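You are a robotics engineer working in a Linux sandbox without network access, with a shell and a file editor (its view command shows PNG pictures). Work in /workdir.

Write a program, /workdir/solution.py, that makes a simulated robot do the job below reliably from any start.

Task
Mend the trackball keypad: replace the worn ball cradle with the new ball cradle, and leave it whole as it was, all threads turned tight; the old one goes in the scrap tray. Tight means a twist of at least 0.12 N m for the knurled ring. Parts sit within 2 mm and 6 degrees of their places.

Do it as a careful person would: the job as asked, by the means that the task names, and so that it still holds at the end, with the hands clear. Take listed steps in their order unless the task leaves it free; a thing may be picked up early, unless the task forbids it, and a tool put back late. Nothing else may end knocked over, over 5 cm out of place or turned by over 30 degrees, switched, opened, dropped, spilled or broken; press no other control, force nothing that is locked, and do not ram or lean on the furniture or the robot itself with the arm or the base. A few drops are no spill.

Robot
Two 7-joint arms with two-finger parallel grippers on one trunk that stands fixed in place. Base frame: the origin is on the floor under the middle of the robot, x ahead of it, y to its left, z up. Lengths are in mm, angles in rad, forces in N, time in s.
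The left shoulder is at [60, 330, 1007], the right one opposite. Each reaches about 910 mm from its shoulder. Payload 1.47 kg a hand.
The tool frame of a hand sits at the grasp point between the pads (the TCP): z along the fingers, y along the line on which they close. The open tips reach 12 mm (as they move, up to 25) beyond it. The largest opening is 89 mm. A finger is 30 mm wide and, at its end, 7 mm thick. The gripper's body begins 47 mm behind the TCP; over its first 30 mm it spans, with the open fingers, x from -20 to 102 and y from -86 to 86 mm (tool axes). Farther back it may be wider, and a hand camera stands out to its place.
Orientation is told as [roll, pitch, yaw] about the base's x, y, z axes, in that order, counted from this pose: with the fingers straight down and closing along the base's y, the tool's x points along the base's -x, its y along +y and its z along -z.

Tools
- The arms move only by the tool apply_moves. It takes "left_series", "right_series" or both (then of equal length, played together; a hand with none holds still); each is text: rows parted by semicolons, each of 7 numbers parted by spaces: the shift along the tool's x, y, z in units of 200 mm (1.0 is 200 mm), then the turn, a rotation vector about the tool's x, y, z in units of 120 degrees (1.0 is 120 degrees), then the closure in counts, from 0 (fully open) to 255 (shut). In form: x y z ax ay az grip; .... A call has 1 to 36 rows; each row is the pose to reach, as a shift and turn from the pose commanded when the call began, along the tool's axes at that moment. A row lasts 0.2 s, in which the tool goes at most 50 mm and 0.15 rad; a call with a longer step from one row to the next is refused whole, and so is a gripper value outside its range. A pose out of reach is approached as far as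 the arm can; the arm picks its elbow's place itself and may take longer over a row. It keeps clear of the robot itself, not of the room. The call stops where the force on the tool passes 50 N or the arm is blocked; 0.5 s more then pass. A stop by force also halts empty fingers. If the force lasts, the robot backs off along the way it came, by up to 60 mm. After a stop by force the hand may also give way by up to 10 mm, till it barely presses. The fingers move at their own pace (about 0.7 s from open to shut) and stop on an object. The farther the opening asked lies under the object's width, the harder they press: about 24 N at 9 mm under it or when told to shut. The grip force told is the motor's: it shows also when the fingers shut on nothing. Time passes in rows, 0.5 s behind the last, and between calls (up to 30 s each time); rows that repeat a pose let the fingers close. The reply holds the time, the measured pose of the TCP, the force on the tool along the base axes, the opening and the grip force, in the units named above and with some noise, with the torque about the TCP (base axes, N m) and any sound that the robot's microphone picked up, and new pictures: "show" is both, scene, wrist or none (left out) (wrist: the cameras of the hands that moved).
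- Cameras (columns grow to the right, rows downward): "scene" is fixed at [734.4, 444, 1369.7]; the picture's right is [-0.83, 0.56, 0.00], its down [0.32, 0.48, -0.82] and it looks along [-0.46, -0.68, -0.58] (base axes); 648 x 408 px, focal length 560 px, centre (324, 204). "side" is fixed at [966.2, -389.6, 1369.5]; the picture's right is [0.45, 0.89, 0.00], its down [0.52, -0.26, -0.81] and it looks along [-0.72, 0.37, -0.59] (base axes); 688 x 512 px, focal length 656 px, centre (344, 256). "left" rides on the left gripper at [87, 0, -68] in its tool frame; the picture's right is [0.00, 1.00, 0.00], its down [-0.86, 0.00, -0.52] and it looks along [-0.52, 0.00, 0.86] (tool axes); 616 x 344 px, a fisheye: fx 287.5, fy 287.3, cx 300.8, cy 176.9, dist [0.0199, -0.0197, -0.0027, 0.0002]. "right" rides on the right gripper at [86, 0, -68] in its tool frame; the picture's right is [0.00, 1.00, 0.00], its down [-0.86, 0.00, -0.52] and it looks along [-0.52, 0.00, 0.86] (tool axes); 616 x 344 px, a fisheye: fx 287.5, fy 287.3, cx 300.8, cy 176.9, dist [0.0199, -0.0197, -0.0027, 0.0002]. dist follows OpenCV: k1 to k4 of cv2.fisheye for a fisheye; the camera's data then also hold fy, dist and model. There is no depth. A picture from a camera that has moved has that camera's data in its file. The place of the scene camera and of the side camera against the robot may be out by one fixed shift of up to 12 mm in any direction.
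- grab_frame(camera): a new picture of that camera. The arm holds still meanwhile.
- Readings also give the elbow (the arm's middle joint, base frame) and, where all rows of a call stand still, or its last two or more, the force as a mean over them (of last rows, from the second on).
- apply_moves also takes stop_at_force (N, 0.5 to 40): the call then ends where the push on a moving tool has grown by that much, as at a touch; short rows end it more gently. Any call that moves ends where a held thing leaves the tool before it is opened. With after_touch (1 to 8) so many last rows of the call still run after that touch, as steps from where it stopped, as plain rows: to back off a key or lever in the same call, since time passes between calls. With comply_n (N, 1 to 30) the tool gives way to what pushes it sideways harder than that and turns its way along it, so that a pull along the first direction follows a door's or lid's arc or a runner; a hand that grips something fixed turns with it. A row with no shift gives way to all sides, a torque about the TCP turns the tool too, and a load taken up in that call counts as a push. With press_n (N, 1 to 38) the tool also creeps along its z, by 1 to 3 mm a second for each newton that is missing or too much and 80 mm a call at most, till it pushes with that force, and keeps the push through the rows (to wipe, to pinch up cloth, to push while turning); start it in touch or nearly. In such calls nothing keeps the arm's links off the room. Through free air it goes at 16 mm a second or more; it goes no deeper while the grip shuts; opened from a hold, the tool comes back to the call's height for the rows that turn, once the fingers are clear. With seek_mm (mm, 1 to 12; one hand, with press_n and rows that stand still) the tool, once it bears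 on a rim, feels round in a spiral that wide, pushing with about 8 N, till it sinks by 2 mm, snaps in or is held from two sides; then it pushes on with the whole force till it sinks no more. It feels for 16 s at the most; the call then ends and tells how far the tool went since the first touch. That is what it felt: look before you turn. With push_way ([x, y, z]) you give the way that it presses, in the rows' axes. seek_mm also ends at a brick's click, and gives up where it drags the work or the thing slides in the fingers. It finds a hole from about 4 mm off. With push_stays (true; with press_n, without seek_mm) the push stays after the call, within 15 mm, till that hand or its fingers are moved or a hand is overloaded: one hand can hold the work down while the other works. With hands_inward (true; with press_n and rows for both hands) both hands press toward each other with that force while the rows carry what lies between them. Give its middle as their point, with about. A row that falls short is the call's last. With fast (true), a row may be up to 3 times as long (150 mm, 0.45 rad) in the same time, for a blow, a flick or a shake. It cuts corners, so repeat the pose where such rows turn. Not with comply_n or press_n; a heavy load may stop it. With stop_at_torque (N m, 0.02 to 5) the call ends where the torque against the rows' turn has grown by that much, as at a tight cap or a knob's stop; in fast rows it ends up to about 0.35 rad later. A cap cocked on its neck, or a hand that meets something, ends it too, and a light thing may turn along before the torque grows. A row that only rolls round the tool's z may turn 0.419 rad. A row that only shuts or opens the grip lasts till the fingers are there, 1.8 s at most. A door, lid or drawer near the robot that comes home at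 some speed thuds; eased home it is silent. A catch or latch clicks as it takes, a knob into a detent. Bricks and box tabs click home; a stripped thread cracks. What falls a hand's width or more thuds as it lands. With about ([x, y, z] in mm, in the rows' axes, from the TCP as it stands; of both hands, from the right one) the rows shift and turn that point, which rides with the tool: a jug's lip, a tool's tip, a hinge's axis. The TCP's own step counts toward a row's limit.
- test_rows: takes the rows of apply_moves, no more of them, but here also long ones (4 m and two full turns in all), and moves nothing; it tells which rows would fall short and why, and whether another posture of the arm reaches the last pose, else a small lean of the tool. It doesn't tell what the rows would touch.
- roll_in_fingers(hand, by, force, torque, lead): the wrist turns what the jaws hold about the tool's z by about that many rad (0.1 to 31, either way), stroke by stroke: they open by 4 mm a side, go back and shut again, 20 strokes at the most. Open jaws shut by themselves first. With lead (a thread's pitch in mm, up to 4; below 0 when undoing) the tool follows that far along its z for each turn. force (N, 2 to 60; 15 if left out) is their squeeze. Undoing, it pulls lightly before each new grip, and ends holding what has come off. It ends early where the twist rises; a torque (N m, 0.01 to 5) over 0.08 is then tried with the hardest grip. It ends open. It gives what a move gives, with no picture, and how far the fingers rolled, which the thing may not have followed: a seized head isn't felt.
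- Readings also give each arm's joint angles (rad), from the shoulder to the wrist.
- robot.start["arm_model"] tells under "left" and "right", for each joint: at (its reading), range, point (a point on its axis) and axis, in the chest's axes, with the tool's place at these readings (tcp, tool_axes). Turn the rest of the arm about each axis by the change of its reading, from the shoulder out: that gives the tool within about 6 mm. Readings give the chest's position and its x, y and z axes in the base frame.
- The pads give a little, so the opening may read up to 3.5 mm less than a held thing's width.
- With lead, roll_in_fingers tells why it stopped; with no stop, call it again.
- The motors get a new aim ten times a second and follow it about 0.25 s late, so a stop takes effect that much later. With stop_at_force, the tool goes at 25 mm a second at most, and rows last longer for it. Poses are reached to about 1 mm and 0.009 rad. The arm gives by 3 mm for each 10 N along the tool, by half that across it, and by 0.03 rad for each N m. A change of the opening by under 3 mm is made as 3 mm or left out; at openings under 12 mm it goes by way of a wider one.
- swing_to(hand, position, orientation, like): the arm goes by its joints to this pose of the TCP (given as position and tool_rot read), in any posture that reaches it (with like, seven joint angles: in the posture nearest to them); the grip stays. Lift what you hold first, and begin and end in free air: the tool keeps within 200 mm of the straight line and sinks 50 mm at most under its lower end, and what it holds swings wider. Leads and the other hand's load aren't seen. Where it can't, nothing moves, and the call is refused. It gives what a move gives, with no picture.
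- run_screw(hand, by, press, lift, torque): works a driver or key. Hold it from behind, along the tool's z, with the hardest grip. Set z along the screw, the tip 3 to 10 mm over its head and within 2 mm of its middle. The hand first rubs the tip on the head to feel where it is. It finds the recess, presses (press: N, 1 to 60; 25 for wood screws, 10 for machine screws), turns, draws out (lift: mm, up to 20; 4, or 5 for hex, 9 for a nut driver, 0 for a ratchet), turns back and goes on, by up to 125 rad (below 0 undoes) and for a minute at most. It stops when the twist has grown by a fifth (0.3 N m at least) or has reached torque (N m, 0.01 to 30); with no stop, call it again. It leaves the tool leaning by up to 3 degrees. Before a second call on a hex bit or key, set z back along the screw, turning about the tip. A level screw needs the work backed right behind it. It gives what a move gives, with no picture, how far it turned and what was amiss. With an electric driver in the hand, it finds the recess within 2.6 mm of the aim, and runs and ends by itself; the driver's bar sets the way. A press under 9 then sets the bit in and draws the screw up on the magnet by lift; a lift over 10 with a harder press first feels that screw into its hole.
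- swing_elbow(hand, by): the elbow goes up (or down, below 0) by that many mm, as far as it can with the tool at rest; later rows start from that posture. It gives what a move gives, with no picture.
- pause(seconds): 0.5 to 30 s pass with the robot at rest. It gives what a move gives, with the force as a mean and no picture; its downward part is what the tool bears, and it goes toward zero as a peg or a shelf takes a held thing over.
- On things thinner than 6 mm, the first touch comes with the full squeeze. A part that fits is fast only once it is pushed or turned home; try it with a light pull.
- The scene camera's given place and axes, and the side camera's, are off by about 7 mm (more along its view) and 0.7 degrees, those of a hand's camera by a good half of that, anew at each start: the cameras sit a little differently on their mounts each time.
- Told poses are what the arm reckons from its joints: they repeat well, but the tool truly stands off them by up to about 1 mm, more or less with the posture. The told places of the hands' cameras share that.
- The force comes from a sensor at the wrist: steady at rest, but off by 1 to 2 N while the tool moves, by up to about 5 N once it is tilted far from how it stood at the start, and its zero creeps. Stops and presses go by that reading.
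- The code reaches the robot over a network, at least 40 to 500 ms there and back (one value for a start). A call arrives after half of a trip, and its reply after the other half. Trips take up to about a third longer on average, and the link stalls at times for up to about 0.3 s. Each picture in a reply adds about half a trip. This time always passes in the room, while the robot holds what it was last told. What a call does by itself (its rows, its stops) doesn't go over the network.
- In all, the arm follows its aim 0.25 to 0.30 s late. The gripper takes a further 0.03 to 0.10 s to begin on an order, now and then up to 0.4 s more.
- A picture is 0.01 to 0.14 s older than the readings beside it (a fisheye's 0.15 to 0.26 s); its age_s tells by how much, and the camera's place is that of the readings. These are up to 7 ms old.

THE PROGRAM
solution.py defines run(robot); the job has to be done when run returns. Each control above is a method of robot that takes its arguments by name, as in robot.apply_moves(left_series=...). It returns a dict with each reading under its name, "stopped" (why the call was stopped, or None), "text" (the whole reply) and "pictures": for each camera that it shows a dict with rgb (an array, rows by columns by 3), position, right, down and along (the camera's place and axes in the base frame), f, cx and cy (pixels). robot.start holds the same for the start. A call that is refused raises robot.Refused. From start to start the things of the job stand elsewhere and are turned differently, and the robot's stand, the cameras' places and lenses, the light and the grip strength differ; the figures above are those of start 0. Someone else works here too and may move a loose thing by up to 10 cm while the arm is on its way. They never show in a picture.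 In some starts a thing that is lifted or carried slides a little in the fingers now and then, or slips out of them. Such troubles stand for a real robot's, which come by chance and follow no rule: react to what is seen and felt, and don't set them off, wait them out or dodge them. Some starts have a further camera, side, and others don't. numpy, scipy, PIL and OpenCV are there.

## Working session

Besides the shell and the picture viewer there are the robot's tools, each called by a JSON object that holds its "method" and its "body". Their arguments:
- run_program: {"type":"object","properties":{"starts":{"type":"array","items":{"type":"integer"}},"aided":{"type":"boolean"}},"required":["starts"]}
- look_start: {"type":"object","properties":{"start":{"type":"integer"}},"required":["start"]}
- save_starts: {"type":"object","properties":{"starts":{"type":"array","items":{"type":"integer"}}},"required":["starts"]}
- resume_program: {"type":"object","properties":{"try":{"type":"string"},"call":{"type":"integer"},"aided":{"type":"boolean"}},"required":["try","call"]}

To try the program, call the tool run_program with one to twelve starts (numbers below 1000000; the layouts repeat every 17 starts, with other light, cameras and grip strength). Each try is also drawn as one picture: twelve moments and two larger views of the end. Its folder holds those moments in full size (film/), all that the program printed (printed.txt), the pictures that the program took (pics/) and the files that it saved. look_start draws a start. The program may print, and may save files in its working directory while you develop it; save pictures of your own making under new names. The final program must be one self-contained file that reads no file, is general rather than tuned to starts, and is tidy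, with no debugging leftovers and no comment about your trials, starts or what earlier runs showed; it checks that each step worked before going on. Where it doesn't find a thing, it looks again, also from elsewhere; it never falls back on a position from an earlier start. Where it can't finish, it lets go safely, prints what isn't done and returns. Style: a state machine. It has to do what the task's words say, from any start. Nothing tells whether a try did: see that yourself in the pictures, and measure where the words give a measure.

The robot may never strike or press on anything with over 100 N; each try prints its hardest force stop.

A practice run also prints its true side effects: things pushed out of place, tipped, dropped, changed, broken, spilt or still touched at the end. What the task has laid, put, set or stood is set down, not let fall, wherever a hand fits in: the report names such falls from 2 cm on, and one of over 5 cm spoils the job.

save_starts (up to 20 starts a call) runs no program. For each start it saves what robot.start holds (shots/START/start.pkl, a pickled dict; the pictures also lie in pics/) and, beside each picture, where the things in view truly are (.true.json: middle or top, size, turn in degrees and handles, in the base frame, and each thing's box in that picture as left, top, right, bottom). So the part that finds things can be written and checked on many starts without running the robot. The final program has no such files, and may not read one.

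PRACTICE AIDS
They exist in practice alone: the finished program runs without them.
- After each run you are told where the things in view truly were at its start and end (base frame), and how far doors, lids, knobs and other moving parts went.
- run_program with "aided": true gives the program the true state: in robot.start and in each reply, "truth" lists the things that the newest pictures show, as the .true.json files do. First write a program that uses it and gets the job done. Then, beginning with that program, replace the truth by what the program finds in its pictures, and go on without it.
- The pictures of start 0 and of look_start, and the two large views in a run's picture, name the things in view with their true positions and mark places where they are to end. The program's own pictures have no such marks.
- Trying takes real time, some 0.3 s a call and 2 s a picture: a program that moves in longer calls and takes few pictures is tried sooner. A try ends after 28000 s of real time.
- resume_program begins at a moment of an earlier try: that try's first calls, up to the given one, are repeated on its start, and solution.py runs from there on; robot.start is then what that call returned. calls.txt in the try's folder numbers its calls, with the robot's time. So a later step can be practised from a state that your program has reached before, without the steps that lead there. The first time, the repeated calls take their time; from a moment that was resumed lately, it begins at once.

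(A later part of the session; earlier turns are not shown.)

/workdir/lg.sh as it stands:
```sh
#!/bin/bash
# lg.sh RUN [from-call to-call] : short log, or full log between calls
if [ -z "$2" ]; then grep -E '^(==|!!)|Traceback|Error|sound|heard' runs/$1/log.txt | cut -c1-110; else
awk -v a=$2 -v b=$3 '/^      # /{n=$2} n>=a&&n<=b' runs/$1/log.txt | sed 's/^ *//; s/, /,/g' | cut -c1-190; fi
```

View /workdir/runs/011_start4/film.png

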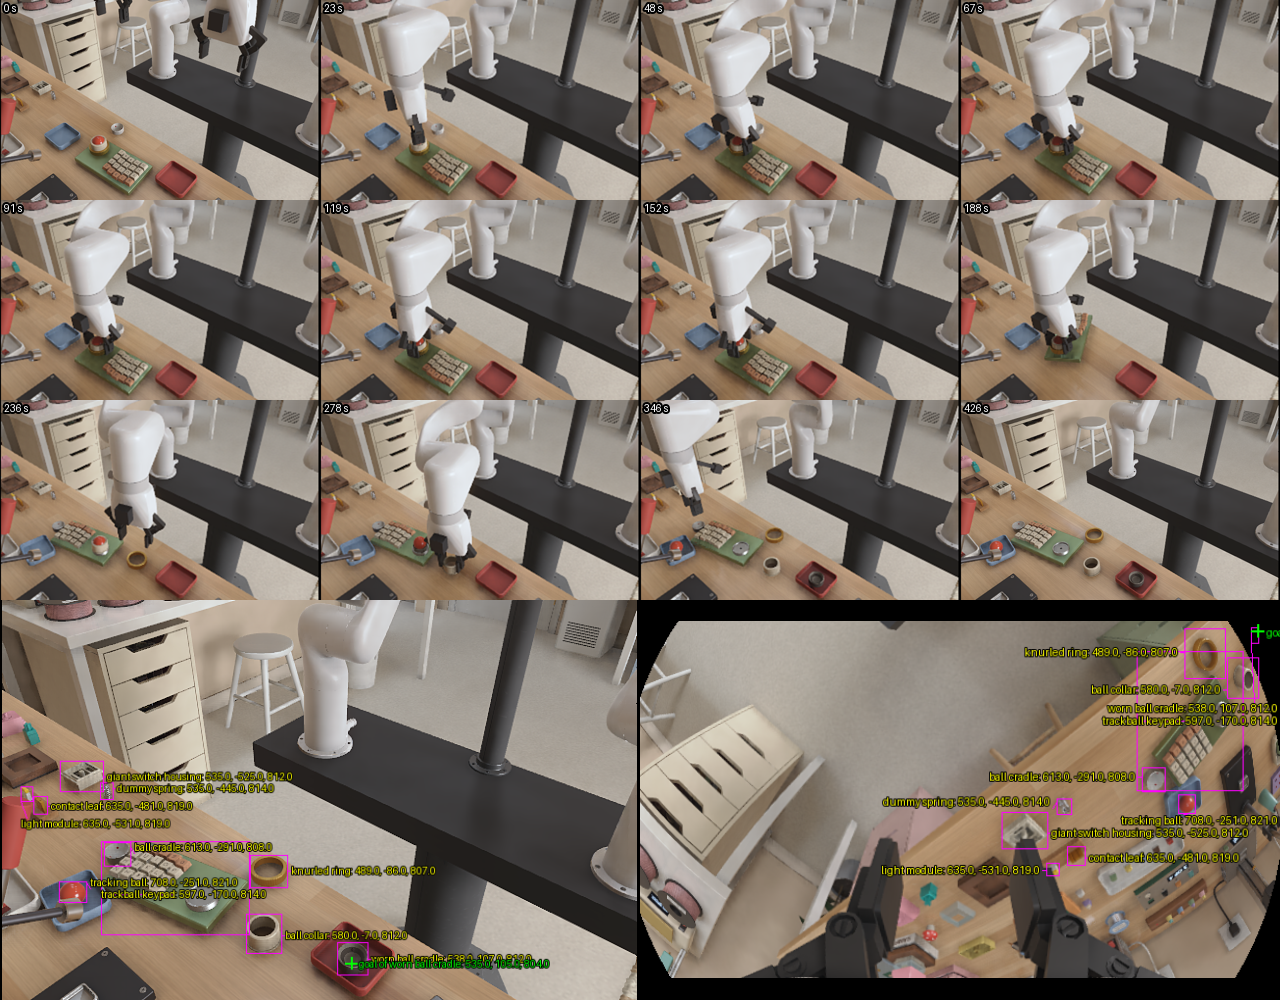

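```bash
cd /workdir && ./lg.sh 011_start4 15 102 | grep -v 'ball collar\|tracking\|fit_up\|pic' | cut -c1-150 | awk 'NR>0' | head -150
```

```text
# 15 r [600.2,-109.4,923.8] [0.002,-0.002,0.134] F [-0.2,-0.4,0.0] Tz 0.0 w 65.6  
calibrate .. .. [600.01,-109.29,800.03] -> ([-0.45,1.07,-7.96,-0.0,-0.01,-0.01] [596.59,-112.47,800.03] 0.38)
# 16 r [596.5,-112.5,899.6] [0.002,-0.002,0.134] F [-0.1,-0.3,-0.1] Tz 0.0 w 65.6  
find_plate keypad [607.8,-48.6,4.78] 120 800.03 -> [607.8,-50.1,4.78]
sight_neck  -> [596.22,-112.12,800.03]
# 17 r [596.7,-112.4,899.1] [0.002,-0.002,0.134] F [0.1,0.1,-0.1] Tz 0.0 w 62.8  
# 18 r [596.3,-111.8,898.9] [0.002,0.0,-1.166] F [0.1,0.0,0.0] Tz 0.0 w 62.8  
# 19 r [596.4,-112.3,842.9] [0.002,0.0,-1.164] F [0.0,-0.2,0.1] Tz 0.0 w 62.8  
# 20 r [596.0,-112.2,842.9] [0.0,0.0,-1.164] F [-1.3,-0.6,0.3] Tz 0.0 w 54.8  
TRUE trackball keypad [604.0,-53.0,814.0] -85.0 0
TRUE knurled ring [597.0,-114.0,826.0] -10.0 0
# 21 r [595.4,-113.8,843.3] [0.002,0.005,0.133] F [-3.8,-3.1,1.2] Tz -0.04 w 54.8  
# 22 r [595.4,-113.9,843.2] [0.002,0.005,0.135] F [0.0,-0.1,0.0] Tz -0.01 w 64.0  
# 23 r [596.1,-111.7,843.4] [0.0,-0.002,-1.164] F [0.0,-0.1,0.2] Tz 0.0 w 64.0  
# 24 r [595.9,-111.8,843.4] [-0.002,-0.002,-1.164] F [-0.9,-0.1,-0.2] Tz -0.02 w 54.0  
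TRUE trackball keypad [604.0,-53.0,814.0] -84.0 0
TRUE knurled ring [598.0,-114.0,826.0] 64.0 0
# 25 r [595.9,-113.9,843.9] [0.0,0.002,0.136] F [-4.3,-3.1,1.5] Tz -0.03 w 54.0  
# 26 r [596.0,-114.0,844.0] [0.0,0.002,0.14] F [0.0,0.0,0.0] Tz -0.01 w 63.6  
# 27 r [596.1,-111.0,843.7] [0.002,0.003,-1.162] F [0.1,0.0,0.1] Tz -0.01 w 63.6  
# 28 r [596.6,-111.4,843.7] [0.002,0.003,-1.164] F [-1.2,-0.6,1.3] Tz 0.0 w 54.8  
TRUE knurled ring [599.0,-114.0,826.0] 138.0 0
# 29 r [595.8,-114.0,844.1] [0.002,0.003,0.135] F [-3.7,-3.8,1.6] Tz -0.03 w 54.8  
TRUE knurled ring [599.0,-114.0,826.0] 139.0 0
# 30 r [595.7,-114.0,844.1] [0.002,0.003,0.135] F [0.1,0.1,-0.1] Tz 0.0 w 64.0  
# 31 r [596.4,-111.0,843.9] [0.0,0.002,-1.164] F [-0.1,0.0,-0.2] Tz 0.0 w 64.4  
TRUE knurled ring [598.0,-114.0,826.0] 139.0 0
# 32 r [597.1,-111.4,844.0] [0.0,0.002,-1.164] F [1.5,0.1,0.4] Tz -0.01 w 54.8  
TRUE knurled ring [599.0,-114.0,827.0] -147.0 0
# 33 r [595.7,-113.8,844.5] [0.0,0.005,0.134] F [-3.7,-3.9,1.6] Tz -0.04 w 54.8  
# 34 r [595.6,-113.9,844.4] [0.0,0.005,0.134] F [0.0,0.1,-0.1] Tz 0.0 w 64.4  
# 35 r [596.8,-110.9,844.6] [0.0,-0.001,-1.166] F [0.3,0.2,-0.1] Tz -0.01 w 64.4  
# 36 r [596.9,-110.5,844.7] [0.0,-0.001,-1.166] F [0.6,0.4,0.0] Tz -0.02 w 54.0  
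TRUE trackball keypad [605.0,-53.0,814.0] -84.0 0
TRUE knurled ring [599.0,-114.0,827.0] -72.0 0
# 37 r [595.9,-113.6,845.0] [-0.001,0.007,0.138] F [-3.3,-3.9,1.1] Tz -0.04 w 54.0  
# 38 r [595.9,-113.7,845.0] [-0.001,0.007,0.14] F [0.1,0.0,-0.1] Tz 0.0 w 63.6  
# 39 r [596.6,-111.2,844.6] [0.0,-0.002,-1.17] F [0.1,0.1,0.1] Tz 0.0 w 63.6  
TRUE trackball keypad [604.0,-53.0,814.0] -84.0 0
# 40 r [597.1,-111.0,845.1] [0.002,-0.002,-1.168] F [1.9,0.9,0.7] Tz -0.02 w 54.8  
TRUE knurled ring [599.0,-114.0,828.0] 3.0 0
# 41 r [595.4,-113.8,845.4] [0.002,0.002,0.138] F [-3.0,-2.9,4.3] Tz -0.03 w 54.8  
# 42 r [595.4,-113.9,845.4] [0.002,-0.002,0.138] F [0.0,-0.1,-0.1] Tz 0.0 w 64.0  
# 43 r [596.3,-111.6,844.5] [0.002,0.0,-1.164] F [-0.1,0.1,-0.1] Tz -0.01 w 64.0  
# 44 r [596.9,-110.9,845.3] [0.003,0.0,-1.164] F [1.7,1.3,0.7] Tz 0.0 w 54.8  
TRUE knurled ring [599.0,-114.0,828.0] 77.0 0
# 45 r [595.4,-113.9,845.6] [0.003,0.002,0.136] F [-2.9,-3.2,1.9] Tz -0.03 w 54.8  
# 46 r [595.3,-113.9,845.6] [0.003,0.002,0.138] F [0.0,0.1,0.0] Tz 0.0 w 64.4  
# 47 r [596.8,-111.6,845.5] [-0.004,-0.002,-1.162] F [0.0,-0.3,-0.3] Tz 0.0 w 64.4  
# 48 r [597.2,-111.9,845.9] [0.005,0.0,-1.162] F [1.1,-0.6,0.2] Tz -0.01 w 54.4  
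TRUE knurled ring [599.0,-114.0,828.0] 152.0 0
# 49 r [596.3,-113.7,846.1] [-0.002,0.004,0.14] F [-1.0,-5.3,1.3] Tz -0.04 w 54.4  
# 50 r [596.2,-113.8,846.1] [0.0,0.002,0.141] F [-0.2,0.0,-0.3] Tz 0.0 w 63.6  
# 51 r [595.7,-111.2,846.1] [0.0,-0.004,-1.166] F [0.1,-0.2,-0.1] Tz -0.01 w 63.6  
# 52 r [596.6,-110.2,846.0] [0.0,-0.004,-1.166] F [0.7,0.2,-0.2] Tz -0.02 w 54.8  
TRUE trackball keypad [605.0,-53.0,814.0] -84.0 0
TRUE knurled ring [600.0,-114.0,829.0] -134.0 0
# 53 r [595.9,-113.5,846.5] [-0.002,0.001,0.133] F [-3.5,-4.3,1.4] Tz -0.04 w 54.8  
TRUE knurled ring [600.0,-114.0,829.0] -133.0 0
# 54 r [595.9,-113.6,846.5] [-0.001,0.002,0.134] F [-0.1,-0.2,-0.3] Tz 0.0 w 64.0  
# 55 r [595.9,-110.8,846.1] [0.0,-0.005,-1.162] F [-0.1,0.1,-0.2] Tz 0.0 w 64.0  
TRUE knurled ring [599.0,-114.0,829.0] -134.0 0
# 56 r [596.9,-110.1,847.3] [0.004,-0.005,-1.162] F [1.9,1.5,1.7] Tz 0.0 w 54.8  
TRUE knurled ring [599.0,-113.0,829.0] -59.0 0
# 57 r [595.2,-113.7,847.6] [0.004,0.002,0.134] F [-3.2,-2.9,4.3] Tz -0.02 w 54.8  
TRUE knurled ring [599.0,-113.0,829.0] -60.0 0
# 58 r [595.0,-113.5,847.7] [0.0,0.003,0.133] F [-1.2,-2.5,0.8] Tz 0.0 w 54.8 stopped in row 7 (right hand): the force on the tool changed by as much 
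TRUE trackball keypad [605.0,-52.0,814.0] -84.0 0
TRUE knurled ring [600.0,-113.0,829.0] -60.0 0
# 59 r [596.0,-112.9,847.6] [-0.002,0.005,0.131] F [-5.5,-6.3,3.9] Tz -0.02 w 54.8  
# 60 r [595.8,-113.0,847.7] [-0.002,0.005,0.131] F [-0.1,0.0,-0.3] Tz 0.0 w 64.4  
# 61 r [597.5,-109.5,846.4] [0.002,0.002,-1.166] F [-0.3,-0.1,0.0] Tz 0.0 w 64.4  
# 62 r [597.6,-109.1,846.5] [0.002,0.002,-1.164] F [-0.2,0.0,0.2] Tz 0.01 w 54.4  
TRUE trackball keypad [606.0,-52.0,814.0] -83.0 0
TRUE knurled ring [601.0,-113.0,829.0] 17.0 0
# 63 r [597.5,-112.6,846.3] [-0.004,0.0,0.138] F [-3.4,-4.8,1.1] Tz -0.02 w 54.4  
TRUE knurled ring [601.0,-113.0,830.0] 17.0 0
# 64 r [597.4,-112.7,847.4] [-0.004,-0.002,0.138] F [-0.2,-0.6,-0.1] Tz 0.0 w 54.4 stopped in row 6 (right hand): the force on the tool changed by as 
# 65 r [597.2,-112.6,847.0] [-0.007,-0.002,0.134] F [0.1,-2.8,-0.3] Tz -0.01 w 54.4  
TRUE knurled ring [601.0,-113.0,829.0] 17.0 0
# 66 r [596.7,-110.3,846.8] [-0.007,-0.002,0.134] F [0.0,0.1,0.0] Tz 0.0 w 63.6  
# 67 r [596.0,-112.2,847.0] [0.0,-0.001,-1.167] F [0.1,0.0,0.0] Tz 0.0 w 63.6  
TRUE trackball keypad [605.0,-52.0,814.0] -84.0 0
TRUE knurled ring [599.0,-113.0,829.0] 17.0 0
# 68 r [597.9,-111.4,848.6] [0.005,-0.002,-1.168] F [3.0,1.4,0.7] Tz 0.0 w 54.8  
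TRUE knurled ring [599.0,-113.0,829.0] 92.0 0
# 69 r [596.7,-113.0,848.5] [0.003,-0.002,0.134] F [2.0,-1.4,2.7] Tz -0.02 w 54.8  
# 70 r [596.5,-113.1,848.6] [0.004,-0.003,0.138] F [3.1,-1.0,0.9] Tz 0.0 w 54.8 stopped in row 4 (right hand): the force on the tool changed by as muc
# 71 r [596.7,-113.0,848.5] [0.003,-0.001,0.136] F [1.4,-3.2,3.0] Tz 0.0 w 54.8  
# 72 r [596.6,-113.0,848.5] [0.003,-0.001,0.135] F [-0.1,-0.1,-0.2] Tz 0.0 w 64.0  
# 73 r [595.4,-110.6,846.7] [-0.005,0.0,-1.166] F [-0.2,-0.4,0.0] Tz 0.0 w 64.0  
TRUE trackball keypad [604.0,-53.0,814.0] -84.0 0
TRUE knurled ring [598.0,-114.0,829.0] 92.0 0
# 74 r [596.3,-110.4,847.7] [-0.002,0.0,-1.166] F [2.0,1.1,0.4] Tz 0.01 w 54.8  
TRUE knurled ring [599.0,-113.0,829.0] 167.0 0
# 75 r [595.4,-113.1,847.7] [-0.004,0.007,0.14] F [-2.3,-3.6,2.1] Tz -0.02 w 54.8  
# 76 r [595.2,-113.1,847.7] [-0.002,0.007,0.136] F [-1.1,-2.5,0.0] Tz -0.01 w 54.8 stopped in row 6 (right hand): the force on the tool changed by as 
TRUE trackball keypad [605.0,-52.0,814.0] -84.0 0
# 77 r [595.8,-112.7,847.7] [-0.005,0.01,0.134] F [-4.5,-6.0,2.6] Tz -0.01 w 54.8  
# 78 r [595.6,-112.8,847.7] [-0.005,0.01,0.136] F [0.1,0.0,-0.1] Tz 0.0 w 64.4  
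# 79 r [596.8,-109.7,847.1] [0.004,-0.002,-1.163] F [-0.1,0.0,-0.1] Tz 0.0 w 64.4  
# 80 r [596.8,-109.6,847.2] [0.003,-0.002,-1.164] F [-0.1,-0.1,-0.3] Tz 0.0 w 54.4  
TRUE knurled ring [600.0,-113.0,829.0] -117.0 0
# 81 r [596.2,-112.8,847.1] [0.0,0.0,0.136] F [-1.8,-3.5,0.2] Tz -0.02 w 54.0  
TRUE knurled ring [601.0,-111.0,833.0] -117.0 0
# 82 r [597.1,-110.9,851.0] [0.0,-0.002,0.14] F [-0.5,-0.7,1.1] Tz 0.0 w 54.0 stopped in row 8 (right hand): the force on the tool changed by as much 
# 83 r [597.1,-110.8,850.9] [-0.004,-0.004,0.136] F [-1.9,-2.0,6.4] Tz -0.01 w 54.0  
TRUE trackball keypad [605.0,-50.0,814.0] -84.0 0
TRUE knurled ring [600.0,-111.0,829.0] -102.0 0
# 84 r [597.1,-110.8,850.9] [-0.004,-0.002,0.136] F [0.2,0.1,-0.2] Tz 0.0 w 63.6  
# 85 r [596.0,-111.5,844.9] [0.003,-0.002,-1.169] F [0.0,0.2,0.0] Tz 0.0 w 63.6  
TRUE knurled ring [599.0,-111.0,829.0] -103.0 0
# 86 r [597.7,-110.1,846.4] [0.009,-0.002,-1.169] F [3.5,1.8,0.5] Tz -0.01 w 54.4  
TRUE trackball keypad [554.0,-68.0,814.0] -33.0 0
TRUE knurled ring [597.0,-111.0,829.0] -50.0 0
# 87 r [596.2,-110.7,845.8] [0.003,0.0,0.117] F [0.1,0.5,-0.2] Tz -0.55 w 54.0  
# 88 r [596.2,-110.7,845.8] [0.003,0.0,0.117] F [-0.2,0.4,-0.4] Tz -0.3 w 54.0 stopped in row 4 (right hand): the force on the tool changed by as much
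TRUE trackball keypad [553.0,-68.0,814.0] -33.0 0
# 89 r [596.0,-110.7,845.8] [0.005,0.0,0.124] F [1.3,2.6,-2.4] Tz -0.42 w 54.0  
# 90 r [595.7,-112.3,847.0] [0.005,0.0,0.134] F [0.0,0.2,-0.1] Tz 0.0 w 63.6  
# 91 r [595.7,-112.2,847.2] [0.002,0.0,-1.155] F [-0.2,-0.2,0.0] Tz -0.01 w 63.6  
# 92 r [596.6,-111.6,847.4] [0.003,0.0,-1.153] F [2.4,1.2,0.0] Tz -0.02 w 54.8  
TRUE trackball keypad [537.0,-138.0,814.0] 35.0 0
TRUE ball cradle [530.0,-227.0,808.0] -27.0 0
TRUE knurled ring [593.0,-114.0,829.0] 18.0 0
# 93 r [596.0,-112.7,847.6] [0.004,0.0,0.136] F [-0.2,-0.1,0.1] Tz -0.34 w 54.0  
TRUE knurled ring [593.0,-113.0,829.0] 18.0 0
# 94 r [595.6,-112.2,847.6] [0.003,0.0,0.14] F [-0.3,0.0,-0.1] Tz -0.02 w 54.0 stopped in row 4 (right hand): the force on the tool changed by as much
# 95 r [595.6,-112.2,847.6] [0.003,-0.002,0.14] F [-3.7,-0.7,0.9] Tz -0.26 w 54.0  
# 96 r [597.0,-112.5,847.3] [0.003,-0.002,0.148] F [0.0,0.2,-0.2] Tz 0.0 w 63.6  
# 97 r [596.6,-112.2,847.1] [-0.002,-0.005,-1.157] F [0.2,0.0,-0.1] Tz 0.0 w 63.6  
TRUE trackball keypad [538.0,-137.0,814.0] 35.0 0
TRUE ball cradle [531.0,-227.0,808.0] -28.0 0
TRUE knurled ring [594.0,-113.0,829.0] 18.0 0
# 98 r [594.3,-113.3,846.5] [-0.008,-0.003,-1.159] F [-5.7,-2.4,1.1] Tz 0.01 w 54.8  
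TRUE trackball keypad [598.0,-174.0,814.0] 103.0 0
TRUE ball cradle [613.0,-291.0,808.0] -123.0 0
TRUE knurled ring [597.0,-113.0,829.0] 86.0 0
TRUE parts dish [707.0,-250.0,809.0] -101.0 0
# 99 r [595.9,-112.5,846.5] [-0.003,0.002,0.135] F [-1.5,-0.6,-0.2] Tz -0.1 w 54.0  
TRUE trackball keypad [598.0,-174.0,814.0] 102.0 0
TRUE knurled ring [597.0,-112.0,835.0] 86.0 0
# 100 r [596.7,-111.8,851.8] [-0.004,0.0,0.143] F [-0.1,0.2,-0.9] Tz 0.0 w 54.0  
TRUE knurled ring [597.0,-112.0,830.0] 86.0 0
# 101 r [596.6,-112.2,847.3] [-0.004,0.0,0.143] F [-0.1,0.1,-1.0] Tz 0.0 w 54.0  
TRUE knurled ring [597.0,-113.0,829.0] 87.0 0
# 102 r [596.5,-112.2,847.3] [-0.004,0.0,0.143] F [-0.1,0.2,-0.2] Tz 0.0 w 63.6  
== fetch knurled ring right call 102 t 205.7
```

```bash
cd /workdir && ./lg.sh 011_start1 | tail -22; grep -h 'calibrate' runs/011_start*/log.txt; grep -n 'power\|opener' runs/011_start1/printed.txt | head -3; awk '/^      # /{ match($0,/F \[[^]]*\]/); split(substr($0,RSTART+3,RLENGTH-4),f,","); if (f[1]^2+f[2]^2+f[3]^2>60) print}' runs/011_start1/log.txt | cut -c1-150 | head -20
```

```text
== set_down worn ball cradle right call 108 t 216.8
== verify worn ball cradle right call 114 t 228.7
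== fetch new ball cradle right call 116 t 232.1
!! TROUBLE the new ball cradle isn't where it was seen call 130
== recover new ball cradle right call 130 t 261.0
== fetch new ball cradle right call 131 t 262.0
== insert new ball cradle right call 137 t 274.7
== verify new ball cradle right call 149 t 294.7
== fetch tracking ball right call 151 t 298.0
== insert tracking ball right call 157 t 307.6
== verify tracking ball right call 166 t 321.0
== fetch ball collar right call 167 t 322.3
== insert ball collar right call 173 t 333.0
== verify ball collar right call 182 t 350.8
== fetch knurled ring right call 183 t 352.3
== insert knurled ring right call 189 t 364.1
== verify knurled ring right call 196 t 382.5
== tighten  right call 197 t 383.9
!! TROUBLE the ring is tight before it is down call 259
== recover  right call 259 t 501.0
== tighten  right call 260 t 502.0
== inspect  right call 273 t 518.7
   calibrate .. .. [466.31, -180.26, 800.14] -> ([-2.87, 4.85, -4.47, -0.0, 0.0, 0.01] [468.8, -184.48, 800.14] 0.22)
   calibrate .. .. [600.34, -74.36, 800.35] -> ([3.65, -5.09, -2.97, -0.0, -0.0, -0.01] [590.81, -73.43, 800.35] 0.44)
   calibrate .. .. [490.53, -20.27, 800.28] -> ([1.5, 0.21, 6.68, -0.0, -0.0, -0.0] [486.73, -21.29, 800.28] 0.45)
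   calibrate .. .. [600.01, -109.29, 800.03] -> ([-0.45, 1.07, -7.96, -0.0, -0.01, -0.01] [596.59, -112.47, 800.03] 0.38)
```

View /workdir/runs/011_start1/film.png

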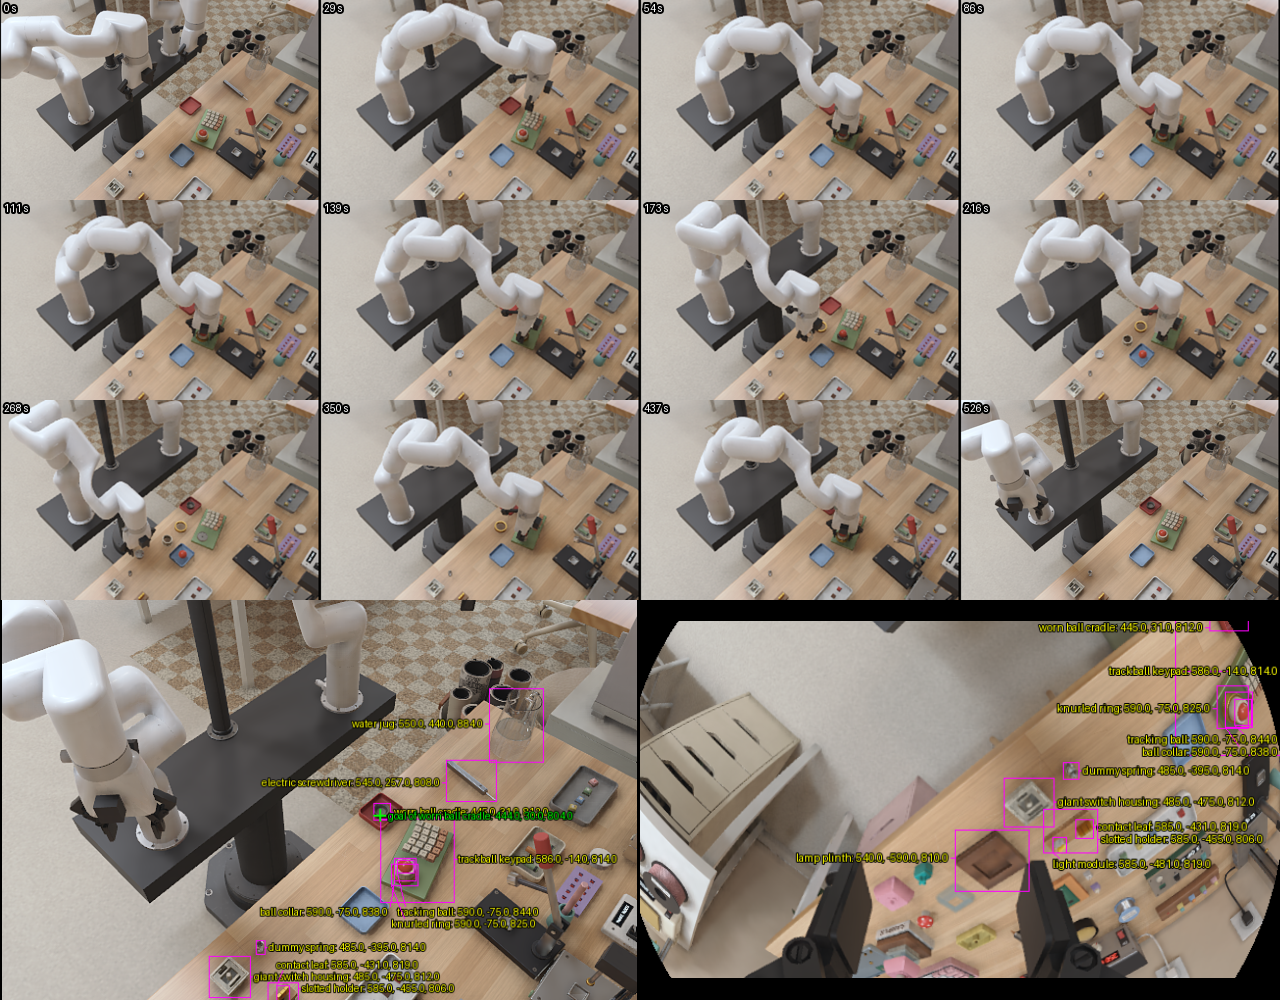

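```bash
cd /workdir && ./lg.sh 011_start1 116 132 | grep -v 'fit_up\|pic' | cut -c1-130; ./lg.sh 011_start1 236 273 | grep -v 'ball collar\|tracking\|pic' | cut -c1-130
```

```text
# 116 r [445.7,30.5,873.5] [0.002,0.002,0.504] F [0.5,-0.2,0.2] Tz 0.0 w 65.6  
find_part worn ball cradle [445.72,30.61,804.35] 130 <lambda> -> [445.06,30.82,804.35]
find_plate scrap tray [445.06,30.82,804.35] 60 800.35 -> [448.56,32.32,1.57]
== fetch new ball cradle right call 116 t 232.1
# 117 r [445.6,30.2,899.0] [0.002,0.002,0.504] F [0.4,-0.5,0.1] Tz 0.0 w 65.6  
# 118 r [522.0,-74.1,1032.8] [0.0,0.0,0.26] F [0.3,-0.4,0.2] Tz -0.01 w 65.6  
find_part new ball cradle [582.47,-94.09,1100.5] 340 <lambda> -> [752.2,-37.6,800.35]
# 119 r [591.7,-72.9,899.1] [0.0,0.004,0.206] F [0.0,-0.3,0.2] Tz 0.0 w 65.6  
find_plate keypad [591.4,-9.8,4.97] 120 800.35 -> [591.4,-9.8,4.99]
sight_neck  -> [592.23,-72.61,800.35]
# 120 r [748.9,-36.4,876.9] [0.002,-0.228,0.15] F [-4.1,0.0,5.0] Tz 0.04 w 65.6  
find_part new ball cradle [752.2,-37.6,800.35] 130 <lambda> -> None
# 121 r [747.9,-37.8,897.2] [0.0,-0.216,0.148] F [-5.3,-1.3,-0.2] Tz 0.03 w 65.6  
# 122 r [522.8,-38.1,1033.2] [0.003,0.0,0.314] F [0.5,-0.2,0.5] Tz -0.01 w 65.6  
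find_part new ball cradle [584.47,-63.16,1100.72] 340 <lambda> -> [807.03,-27.36,800.35]
# 123 r [765.0,-43.9,873.9] [0.004,-0.266,0.135] F [0.9,-0.2,2.9] Tz 0.0 w 65.6  
find_part new ball cradle [807.03,-27.36,800.35] 130 <lambda> -> None
# 124 r [764.4,-43.0,898.0] [0.002,-0.262,0.135] F [0.6,-0.1,0.4] Tz 0.0 w 65.6  
# 125 r [522.1,-28.0,1033.5] [0.002,0.002,0.331] F [0.5,-0.6,0.1] Tz 0.0 w 65.6  
find_part new ball cradle [584.44,-54.47,1101.32] 340 <lambda> -> [864.7,-271.96,800.35]
# 126 r [819.4,-274.4,872.6] [0.002,-0.264,-0.18] F [0.7,-0.4,0.3] Tz 0.0 w 65.6  
find_part new ball cradle [864.7,-271.96,800.35] 130 <lambda> -> [848.18,-375.36,800.35]
# 127 r [818.9,-274.4,898.5] [0.0,-0.262,-0.18] F [0.4,-0.3,0.0] Tz 0.01 w 65.6  
# 128 r [822.5,-372.2,872.4] [0.0,-0.264,-0.307] F [0.5,-0.2,0.3] Tz 0.0 w 65.6  
find_part new ball cradle [848.18,-375.36,800.35] 130 <lambda> -> None
# 129 r [822.5,-372.4,898.2] [0.0,-0.264,-0.307] F [0.6,-0.3,-0.3] Tz 0.0 w 65.6  
# 130 r [521.8,-375.2,1033.7] [0.0,-0.004,-0.349] F [0.4,-0.3,0.0] Tz 0.0 w 65.6  
find_part new ball cradle [586.71,-339.96,1101.18] 340 <lambda> -> [452.19,-309.98,800.35]
!! TROUBLE the new ball cradle isn't where it was seen call 130
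== recover new ball cradle right call 130 t 261.0
# 131 r [522.0,-375.2,1033.7] [0.0,-0.004,-0.349] F [0.5,-0.2,0.2] Tz -0.01 w 65.6  
== fetch new ball cradle right call 131 t 262.0
# 132 r [591.5,-72.3,899.1] [0.003,0.0,0.198] F [0.5,-0.6,0.4] Tz 0.0 w 65.6  
find_plate keypad [591.4,-9.8,4.99] 120 800.35 -> [591.4,-9.8,4.99]
sight_neck  -> [592.38,-73.19,800.35]
# 236 r [591.1,-75.8,843.7] [-0.004,0.003,-1.103] F [0.1,-0.3,0.2] Tz -0.01 w 64.5  
# 237 r [591.2,-72.5,843.9] [-0.002,0.0,0.199] F [0.2,-0.3,0.3] Tz 0.0 w 64.5  
TRUE trackball keypad [586.0,-15.0,814.0] -73.0 0
TRUE ball cradle [591.0,-76.0,830.0] 48.0 0
TRUE knurled ring [591.0,-76.0,825.0] 5.0 0
# 238 r [592.2,-75.2,844.5] [-0.005,-0.002,0.194] F [0.4,-3.4,1.5] Tz -0.01 w 54.8  
TRUE knurled ring [591.0,-76.0,825.0] -27.0 0
# 239 r [592.6,-75.8,844.5] [-0.004,0.003,-0.349] F [-0.3,-0.7,0.2] Tz -0.1 w 54.3 stopped in row 12 (right hand): the torque grew
# 240 r [592.6,-75.8,844.5] [-0.004,0.003,-0.349] F [-0.1,-0.6,0.1] Tz -0.01 w 64.0  
# 241 r [590.8,-73.4,842.2] [0.0,-0.002,0.201] F [0.5,-0.6,0.4] Tz -0.01 w 64.0  
TRUE knurled ring [592.0,-76.0,825.0] -27.0 0
# 242 r [592.5,-75.7,843.1] [-0.003,-0.004,0.195] F [1.5,-3.2,0.7] Tz -0.04 w 54.3  
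TRUE knurled ring [592.0,-76.0,825.0] -28.0 0
# 243 r [592.7,-75.6,843.0] [-0.005,0.0,0.171] F [0.7,-3.7,1.0] Tz 0.1 w 54.3  
TRUE knurled ring [592.0,-76.0,825.0] -29.0 0
# 244 r [592.9,-75.6,843.0] [-0.005,0.0,0.143] F [0.5,-3.1,0.8] Tz 0.11 w 54.3  
# 245 r [592.3,-75.7,843.1] [-0.007,-0.002,0.113] F [-0.3,-3.0,0.8] Tz 0.08 w 53.9  
TRUE knurled ring [592.0,-76.0,825.0] -30.0 0
# 246 r [592.6,-75.8,843.2] [-0.003,-0.004,0.082] F [0.9,-3.3,0.5] Tz 0.13 w 53.9  
TRUE knurled ring [592.0,-76.0,825.0] -32.0 0
# 247 r [592.6,-75.8,843.2] [-0.003,-0.003,0.054] F [0.3,-3.6,0.7] Tz 0.14 w 53.9  
TRUE knurled ring [592.0,-76.0,825.0] -33.0 0
# 248 r [592.6,-75.8,843.2] [-0.004,-0.003,0.024] F [0.5,-3.9,0.8] Tz 0.16 w 53.9  
TRUE knurled ring [592.0,-76.0,825.0] -35.0 0
# 249 r [592.6,-75.8,843.1] [-0.005,-0.003,-0.005] F [0.6,-4.3,0.9] Tz 0.18 w 53.9  
TRUE knurled ring [592.0,-76.0,825.0] -37.0 0
# 250 r [592.6,-75.9,843.1] [-0.004,0.0,-0.035] F [0.2,-4.1,0.8] Tz 0.2 w 53.9  
TRUE knurled ring [592.0,-76.0,825.0] -38.0 0
# 251 r [592.5,-75.9,843.1] [-0.003,-0.005,-0.066] F [1.7,-4.2,0.4] Tz 0.2 w 53.9  
TRUE knurled ring [592.0,-76.0,825.0] -40.0 0
# 252 r [592.6,-75.9,843.1] [-0.003,-0.002,-0.094] F [0.6,-3.5,0.9] Tz 0.22 w 53.9  
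TRUE knurled ring [592.0,-76.0,825.0] -42.0 0
# 253 r [592.6,-76.0,843.1] [-0.003,-0.002,-0.128] F [1.2,-4.5,0.3] Tz 0.22 w 53.9  
TRUE knurled ring [592.0,-76.0,825.0] -43.0 0
# 254 r [592.6,-76.0,843.1] [-0.003,-0.002,-0.154] F [1.1,-4.4,0.5] Tz 0.22 w 53.9  
TRUE knurled ring [592.0,-76.0,825.0] -45.0 0
# 255 r [592.6,-76.0,843.1] [-0.004,-0.002,-0.188] F [1.3,-4.4,0.6] Tz 0.22 w 53.9  
TRUE knurled ring [591.0,-76.0,825.0] -46.0 0
# 256 r [592.3,-75.9,843.1] [-0.003,-0.004,-0.206] F [1.6,-4.5,0.4] Tz 0.4 w 53.9  
# 257 r [592.3,-75.9,843.0] [-0.003,-0.002,-0.206] F [0.4,-0.9,0.0] Tz 0.0 w 62.5  
# 258 r [591.3,-73.9,899.6] [-0.003,-0.001,-0.218] F [0.2,-0.4,0.0] Tz 0.0 w 65.6  
# 259 r [591.4,-72.8,899.0] [0.002,0.003,0.194] F [0.4,-0.5,0.2] Tz 0.0 w 65.6  
fit_upright .. [591.62,-73.47,818.35] 6 -> ([592.69,-76.17,818.35] 1.80)
is_seated knurled ring 18.00 -> False
!! TROUBLE the ring is tight before it is down call 259
== recover  right call 259 t 501.0
# 260 r [591.4,-72.8,899.0] [0.002,0.003,0.194] F [0.2,-0.4,0.4] Tz 0.0 w 65.6  
== tighten  right call 260 t 502.0
# 261 r [591.4,-72.8,899.0] [0.002,0.003,0.194] F [0.4,-0.5,0.0] Tz 0.0 w 65.6  
find_plate keypad [591.4,-9.8,4.97] 120 800.35 -> [591.4,-11.8,4.99]
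fit_upright .. [596.4,-72.78,800.35] 10 -> ([591.46,-75.42,800.35] 1.78)
sight_neck  -> [591.46,-75.42,800.35]
# 262 r [591.4,-72.8,899.0] [0.002,0.003,0.194] F [0.5,-0.5,0.0] Tz 0.0 w 65.6  
# 263 r [591.3,-75.0,900.0] [0.0,-0.002,0.197] F [0.4,-0.6,0.2] Tz -0.01 w 65.6  
# 264 r [592.0,-75.3,847.2] [0.0,0.0,0.197] F [0.4,-0.4,0.2] Tz -0.01 w 65.6  
# 265 r [592.2,-75.7,847.7] [0.0,-0.002,0.197] F [0.6,-1.8,0.9] Tz -0.02 w 53.9  
TRUE trackball keypad [586.0,-15.0,814.0] -74.0 0
# 266 r [592.1,-75.7,847.6] [-0.002,0.0,0.185] F [0.0,-1.1,0.6] Tz -0.2 w 53.9 stopped in row 2 (right hand): the torque grew by t
# 267 r [592.1,-75.6,847.6] [-0.002,0.0,0.194] F [0.2,-0.7,0.2] Tz 0.0 w 63.6  
# 268 r [590.9,-75.0,843.0] [-0.002,0.0,0.202] F [0.8,-0.4,0.4] Tz 0.0 w 63.6  
# 269 r [591.1,-75.4,842.7] [-0.002,0.0,0.202] F [0.6,-1.6,0.5] Tz -0.01 w 53.9  
# 270 r [591.1,-75.4,842.7] [-0.002,0.0,0.187] F [1.1,-1.7,0.4] Tz 0.34 w 53.9  
TRUE trackball keypad [586.0,-14.0,814.0] -74.0 0
TRUE ball cradle [590.0,-75.0,830.0] 47.0 0
TRUE knurled ring [590.0,-75.0,825.0] -47.0 0
# 271 r [590.7,-75.2,842.7] [-0.002,0.0,0.153] F [0.2,-1.1,0.3] Tz 0.54 w 53.9  
# 272 r [591.3,-74.7,842.7] [-0.002,0.0,0.136] F [0.5,-0.4,0.4] Tz 0.0 w 62.5  
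# 273 r [591.0,-75.7,900.2] [0.004,0.0,0.192] F [0.3,-0.5,0.0] Tz 0.0 w 65.6  
fit_upright .. [591.46,-75.42,818.35] 6 -> ([591.81,-75.54,818.35] 1.80)
is_seated knurled ring 18.00 -> True
== inspect  right call 273 t 518.7
```

```bash
cd /workdir && ./lg.sh 011_start2 | grep -n -B1 '!!'; ./lg.sh 011_start0 | grep -B1 -A3 '!!'
```

```text
3-== fetch knurled ring right call 59 t 136.3
4:!! TROUBLE the knurled ring sticks call 66
--
19-== insert new ball cradle right call 141 t 299.4
20:!! TROUBLE the keypad has been moved call 143
--
31-== fetch knurled ring right call 193 t 402.4
32:!! TROUBLE the fingers didn't find the knurled ring call 198
--
37-== tighten  right call 216 t 454.5
38:!! TROUBLE the ring is tight before it is down call 275
== insert knurled ring right call 264 t 459.1
!! TROUBLE the knurled ring doesn't go into its seat call 345
== recover knurled ring right call 345 t 557.7
== fetch knurled ring right call 355 t 577.3
== insert knurled ring right call 361 t 589.6
```

```bash
cd /workdir && ls runs/011_start1 runs/007_start0 | head -40; grep -h -i 'commanded pose' -r runs/00*/printed.txt runs/00*/*.txt | cut -c1-600 | sort | uniq | head -6; ./lg.sh 011_start0 262 300 | grep -v 'pic' | cut -c1-140
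```

```text
runs/007_start0:
b.txt
calls.txt
film
film.png
log.txt
pics
pics.pkl
printed.txt
solution.py

runs/011_start1:
calls.txt
film
film.png
log.txt
pics
pics.pkl
printed.txt
solution.py
## go | stopped: stopped in row 10 (right hand): the force on the tool changed by as much as was asked; the commanded pose now lies on the row's line, as far along as the tool got
## go | stopped: stopped in row 11 (right hand): the force on the tool changed by as much as was asked; the commanded pose now lies on the row's line, as far along as the tool got
## go | stopped: stopped in row 12 (right hand): the force on the tool changed by as much as was asked; the commanded pose now lies on the row's line, as far along as the tool got
## go | stopped: stopped in row 13 (right hand): the force on the tool changed by as much as was asked; the commanded pose now lies on the row's line, as far along as the tool got
## go | stopped: stopped in row 14 (right hand): the force on the tool changed by as much as was asked; the commanded pose now lies on the row's line, as far along as the tool got
## go | stopped: stopped in row 16 (right hand): the force on the tool changed by as much as was asked; the commanded pose now lies on the row's line, as far along as the tool got
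# 262 r [452.4,-286.3,824.8] [-0.005,0.004,-0.138] F [0.0,0.2,-0.3] Tz -0.01 w 65.5  
TRUE knurled ring [452.0,-286.0,807.0] 136.0 0
# 263 r [452.3,-286.3,825.0] [-0.005,0.004,-0.138] F [-0.2,-0.1,-0.2] Tz -0.01 w 54.2  
hold knurled ring [452.35,-286.09,800.14] -> None
TRUE knurled ring [451.0,-286.0,839.0] 136.0 0
# 264 r [452.1,-285.9,857.4] [-0.004,0.004,-0.14] F [-0.1,0.0,-1.2] Tz -0.01 w 54.2  
== insert knurled ring right call 264 t 459.1
TRUE knurled ring [451.0,-286.0,848.0] 136.0 0
# 265 r [451.9,-286.2,866.3] [-0.005,0.004,-0.138] F [-0.1,0.0,-1.2] Tz 0.0 w 54.2  
TRUE knurled ring [469.0,-181.0,873.0] 149.0 0
# 266 r [469.8,-181.4,891.3] [0.003,0.002,0.092] F [-0.2,0.1,-1.1] Tz -0.02 w 54.2  
find_plate keypad [498.0,-123.0,4.49] 30 800.14 -> [496.5,-124.5,4.47]
sight_in_hand  -> ([-1.14,0.0,3.03] 0.01)
TRUE knurled ring [469.0,-181.0,861.0] 149.0 0
# 267 r [470.0,-181.2,879.0] [0.003,0.002,0.092] F [-0.2,0.0,-1.0] Tz 0.0 w 54.2  
TRUE knurled ring [469.0,-181.0,862.0] 150.0 0
# 268 r [469.9,-181.1,879.8] [0.004,0.002,0.102] F [-0.2,0.0,-1.1] Tz -0.01 w 54.2  
TRUE knurled ring [469.0,-182.0,861.0] 150.0 0
# 269 r [469.6,-182.1,879.7] [0.004,0.002,0.102] F [-0.2,0.1,-1.1] Tz 0.0 w 54.2  
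TRUE knurled ring [469.0,-181.0,861.0] 150.0 0
# 270 r [470.2,-181.1,879.4] [0.004,0.002,0.102] F [-0.1,-0.1,-1.2] Tz -0.01 w 54.2  
# 271 r [470.0,-181.1,879.3] [0.004,0.002,0.102] F [-0.2,0.0,-1.2] Tz -0.01 w 54.2  
TRUE knurled ring [469.0,-181.0,840.0] 150.0 0
# 272 r [469.9,-181.4,857.9] [0.002,0.002,0.102] F [-0.4,0.0,-0.2] Tz -0.01 w 54.2 stopped in row 33 (right hand): the force on the tool cha
TRUE knurled ring [469.0,-182.0,842.0] 150.0 0
# 273 r [469.6,-181.9,860.3] [0.004,0.002,0.102] F [-0.2,-0.1,-1.1] Tz -0.01 w 54.2  
TRUE knurled ring [469.0,-182.0,842.0] 149.0 1
# 274 r [469.8,-181.9,860.2] [-0.004,-0.007,0.092] F [-0.3,0.0,-1.0] Tz -0.02 w 54.2  
# 275 r [469.6,-181.9,860.1] [-0.003,-0.005,0.092] F [-0.2,-0.1,-1.1] Tz -0.01 w 54.2  
TRUE ball collar [469.0,-182.0,838.0] -97.0 0
TRUE knurled ring [469.0,-181.0,842.0] 149.0 0
# 276 r [469.9,-180.8,859.6] [-0.003,-0.005,0.092] F [-0.4,-0.4,-1.2] Tz -0.02 w 54.2  
TRUE knurled ring [469.0,-182.0,841.0] 149.0 1
# 277 r [469.7,-182.1,859.8] [-0.002,-0.007,0.093] F [-0.2,-0.2,-1.2] Tz -0.02 w 54.2  
TRUE knurled ring [469.0,-182.0,832.0] 149.0 1
# 278 r [469.7,-182.1,850.4] [-0.003,-0.006,0.092] F [-0.4,-0.7,-0.8] Tz 0.01 w 54.2 stopped in row 15 (right hand): the force on the tool c
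TRUE knurled ring [469.0,-181.0,834.0] 149.0 1
# 279 r [469.7,-181.6,852.5] [-0.003,-0.006,0.092] F [-0.2,-0.1,-1.1] Tz 0.0 w 54.2  
TRUE tracking ball [469.0,-182.0,844.0] -103.0 3
TRUE knurled ring [469.0,-181.0,835.0] 150.0 1
# 280 r [470.1,-181.0,853.2] [0.004,0.002,0.101] F [-0.6,-0.7,-1.1] Tz -0.01 w 54.2  
TRUE ball cradle [469.0,-183.0,830.0] 140.0 0
TRUE tracking ball [469.0,-183.0,844.0] -102.0 3
TRUE knurled ring [470.0,-182.0,835.0] 150.0 1
# 281 r [470.9,-181.7,852.8] [0.004,0.002,0.101] F [-0.5,-0.4,-1.2] Tz -0.01 w 54.2  
TRUE ball collar [470.0,-182.0,839.0] -98.0 1
TRUE knurled ring [470.0,-182.0,834.0] 150.0 1
# 282 r [471.2,-181.9,852.0] [0.002,0.002,0.101] F [-0.4,-0.1,-0.5] Tz -0.01 w 54.2 stopped in row 3 (right hand): the force on the tool cha
TRUE ball collar [469.0,-182.0,839.0] -98.0 1
TRUE knurled ring [470.0,-182.0,836.0] 150.0 1
# 283 r [471.0,-181.8,853.6] [0.004,0.002,0.101] F [-0.3,-0.3,-1.3] Tz -0.01 w 54.2  
TRUE ball cradle [469.0,-182.0,830.0] 139.0 0
TRUE tracking ball [469.0,-182.0,844.0] -103.0 3
TRUE ball collar [468.0,-182.0,838.0] -99.0 0
TRUE knurled ring [468.0,-181.0,836.0] 150.0 1
# 284 r [468.6,-181.2,854.6] [0.004,0.0,0.101] F [-0.2,-0.1,-1.4] Tz 0.0 w 54.2  
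# 285 r [468.7,-181.3,854.6] [0.004,0.002,0.101] F [-0.2,0.0,-1.3] Tz -0.01 w 54.2  
TRUE knurled ring [468.0,-182.0,832.0] 150.0 1
# 286 r [469.4,-182.2,850.5] [0.002,0.002,0.101] F [-0.1,-0.4,-1.0] Tz -0.01 w 54.2 stopped in row 7 (right hand): the force on the tool cha
TRUE ball collar [468.0,-182.0,839.0] -98.0 1
TRUE knurled ring [468.0,-181.0,835.0] 150.0 1
# 287 r [468.6,-181.3,853.1] [0.004,0.0,0.101] F [-0.3,-0.1,-1.4] Tz -0.01 w 54.2  
TRUE ball collar [469.0,-182.0,838.0] -97.0 0
TRUE knurled ring [469.0,-181.0,835.0] 149.0 0
# 288 r [469.4,-180.7,852.7] [-0.004,-0.005,0.091] F [-0.6,-1.5,-0.7] Tz 0.0 w 54.2  
TRUE ball cradle [469.0,-182.0,830.0] 139.0 1
TRUE knurled ring [469.0,-180.0,835.0] 149.0 1
# 289 r [469.5,-180.5,852.9] [-0.005,-0.003,0.093] F [-1.8,-3.0,0.1] Tz 0.0 w 54.2  
TRUE ball collar [469.0,-181.0,838.0] -97.0 0
# 290 r [469.6,-180.5,852.9] [-0.005,-0.003,0.093] F [-2.0,-2.9,0.1] Tz 0.0 w 54.2  
TRUE ball cradle [469.0,-182.0,830.0] 140.0 1
TRUE tracking ball [469.0,-182.0,845.0] -102.0 3
TRUE ball collar [469.0,-182.0,838.0] -96.0 0
TRUE knurled ring [470.0,-181.0,835.0] 149.0 1
# 291 r [470.4,-180.8,852.8] [-0.005,-0.003,0.093] F [-2.2,-2.4,-0.2] Tz -0.01 w 54.2  
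TRUE knurled ring [470.0,-181.0,833.0] 149.0 1
# 292 r [470.1,-180.8,850.7] [-0.007,-0.002,0.093] F [-1.9,-2.8,0.7] Tz -0.02 w 54.2 stopped in row 5 (right hand): the force on the tool ch
TRUE ball cradle [469.0,-182.0,831.0] 140.0 2
TRUE ball collar [469.0,-181.0,839.0] -96.0 2
TRUE knurled ring [470.0,-180.0,834.0] 149.0 1
# 293 r [470.4,-180.5,852.2] [-0.007,-0.002,0.093] F [-1.6,-2.5,-1.2] Tz 0.0 w 54.2  
TRUE ball cradle [469.0,-182.0,830.0] 140.0 0
TRUE tracking ball [469.0,-182.0,844.0] -102.0 4
TRUE ball collar [469.0,-182.0,839.0] -98.0 1
TRUE knurled ring [470.0,-181.0,835.0] 150.0 1
# 294 r [470.5,-181.4,853.4] [0.007,-0.002,0.093] F [-0.3,0.2,-1.1] Tz -0.01 w 54.2  
TRUE ball cradle [468.0,-183.0,830.0] 141.0 0
TRUE tracking ball [468.0,-183.0,844.0] -102.0 4
TRUE ball collar [468.0,-183.0,839.0] -98.0 1
TRUE knurled ring [468.0,-182.0,835.0] 150.0 1
# 295 r [469.2,-181.9,853.1] [0.005,-0.002,0.092] F [-0.2,0.1,-0.9] Tz 0.0 w 54.2  
# 296 r [469.3,-181.9,853.0] [0.005,0.0,0.092] F [-0.4,0.1,-0.8] Tz 0.0 w 54.2  
TRUE ball cradle [468.0,-183.0,830.0] 140.0 0
TRUE ball collar [468.0,-184.0,838.0] -97.0 0
TRUE knurled ring [469.0,-183.0,835.0] 150.0 1
# 297 r [469.4,-183.6,852.9] [0.005,0.0,0.092] F [-0.3,0.0,-1.3] Tz 0.0 w 54.2  
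TRUE ball collar [469.0,-183.0,839.0] -98.0 1
TRUE knurled ring [468.0,-182.0,831.0] 150.0 1
# 298 r [469.3,-182.4,849.1] [0.005,0.0,0.092] F [-0.3,0.0,-0.5] Tz -0.01 w 54.2 stopped in row 8 (right hand): the force on the tool change
TRUE ball collar [469.0,-183.0,838.0] -98.0 0
TRUE knurled ring [468.0,-182.0,833.0] 150.0 1
# 299 r [469.1,-182.5,851.2] [0.005,0.0,0.092] F [-0.3,0.1,-1.2] Tz -0.01 w 54.2  
TRUE ball cradle [469.0,-183.0,830.0] 140.0 0
TRUE tracking ball [469.0,-183.0,844.0] -102.0 4
TRUE ball collar [469.0,-182.0,838.0] -97.0 0
TRUE knurled ring [469.0,-181.0,834.0] 150.0 1
# 300 r [469.8,-181.5,851.4] [-0.002,0.005,0.101] F [-0.1,-0.1,-1.3] Tz -0.01 w 54.2  
TRUE ball cradle [469.0,-182.0,830.0] 140.0 0
TRUE tracking ball [469.0,-182.0,844.0] -103.0 4
TRUE ball collar [468.0,-182.0,839.0] -98.0 1
TRUE knurled ring [468.0,-181.0,834.0] 150.0 1
```

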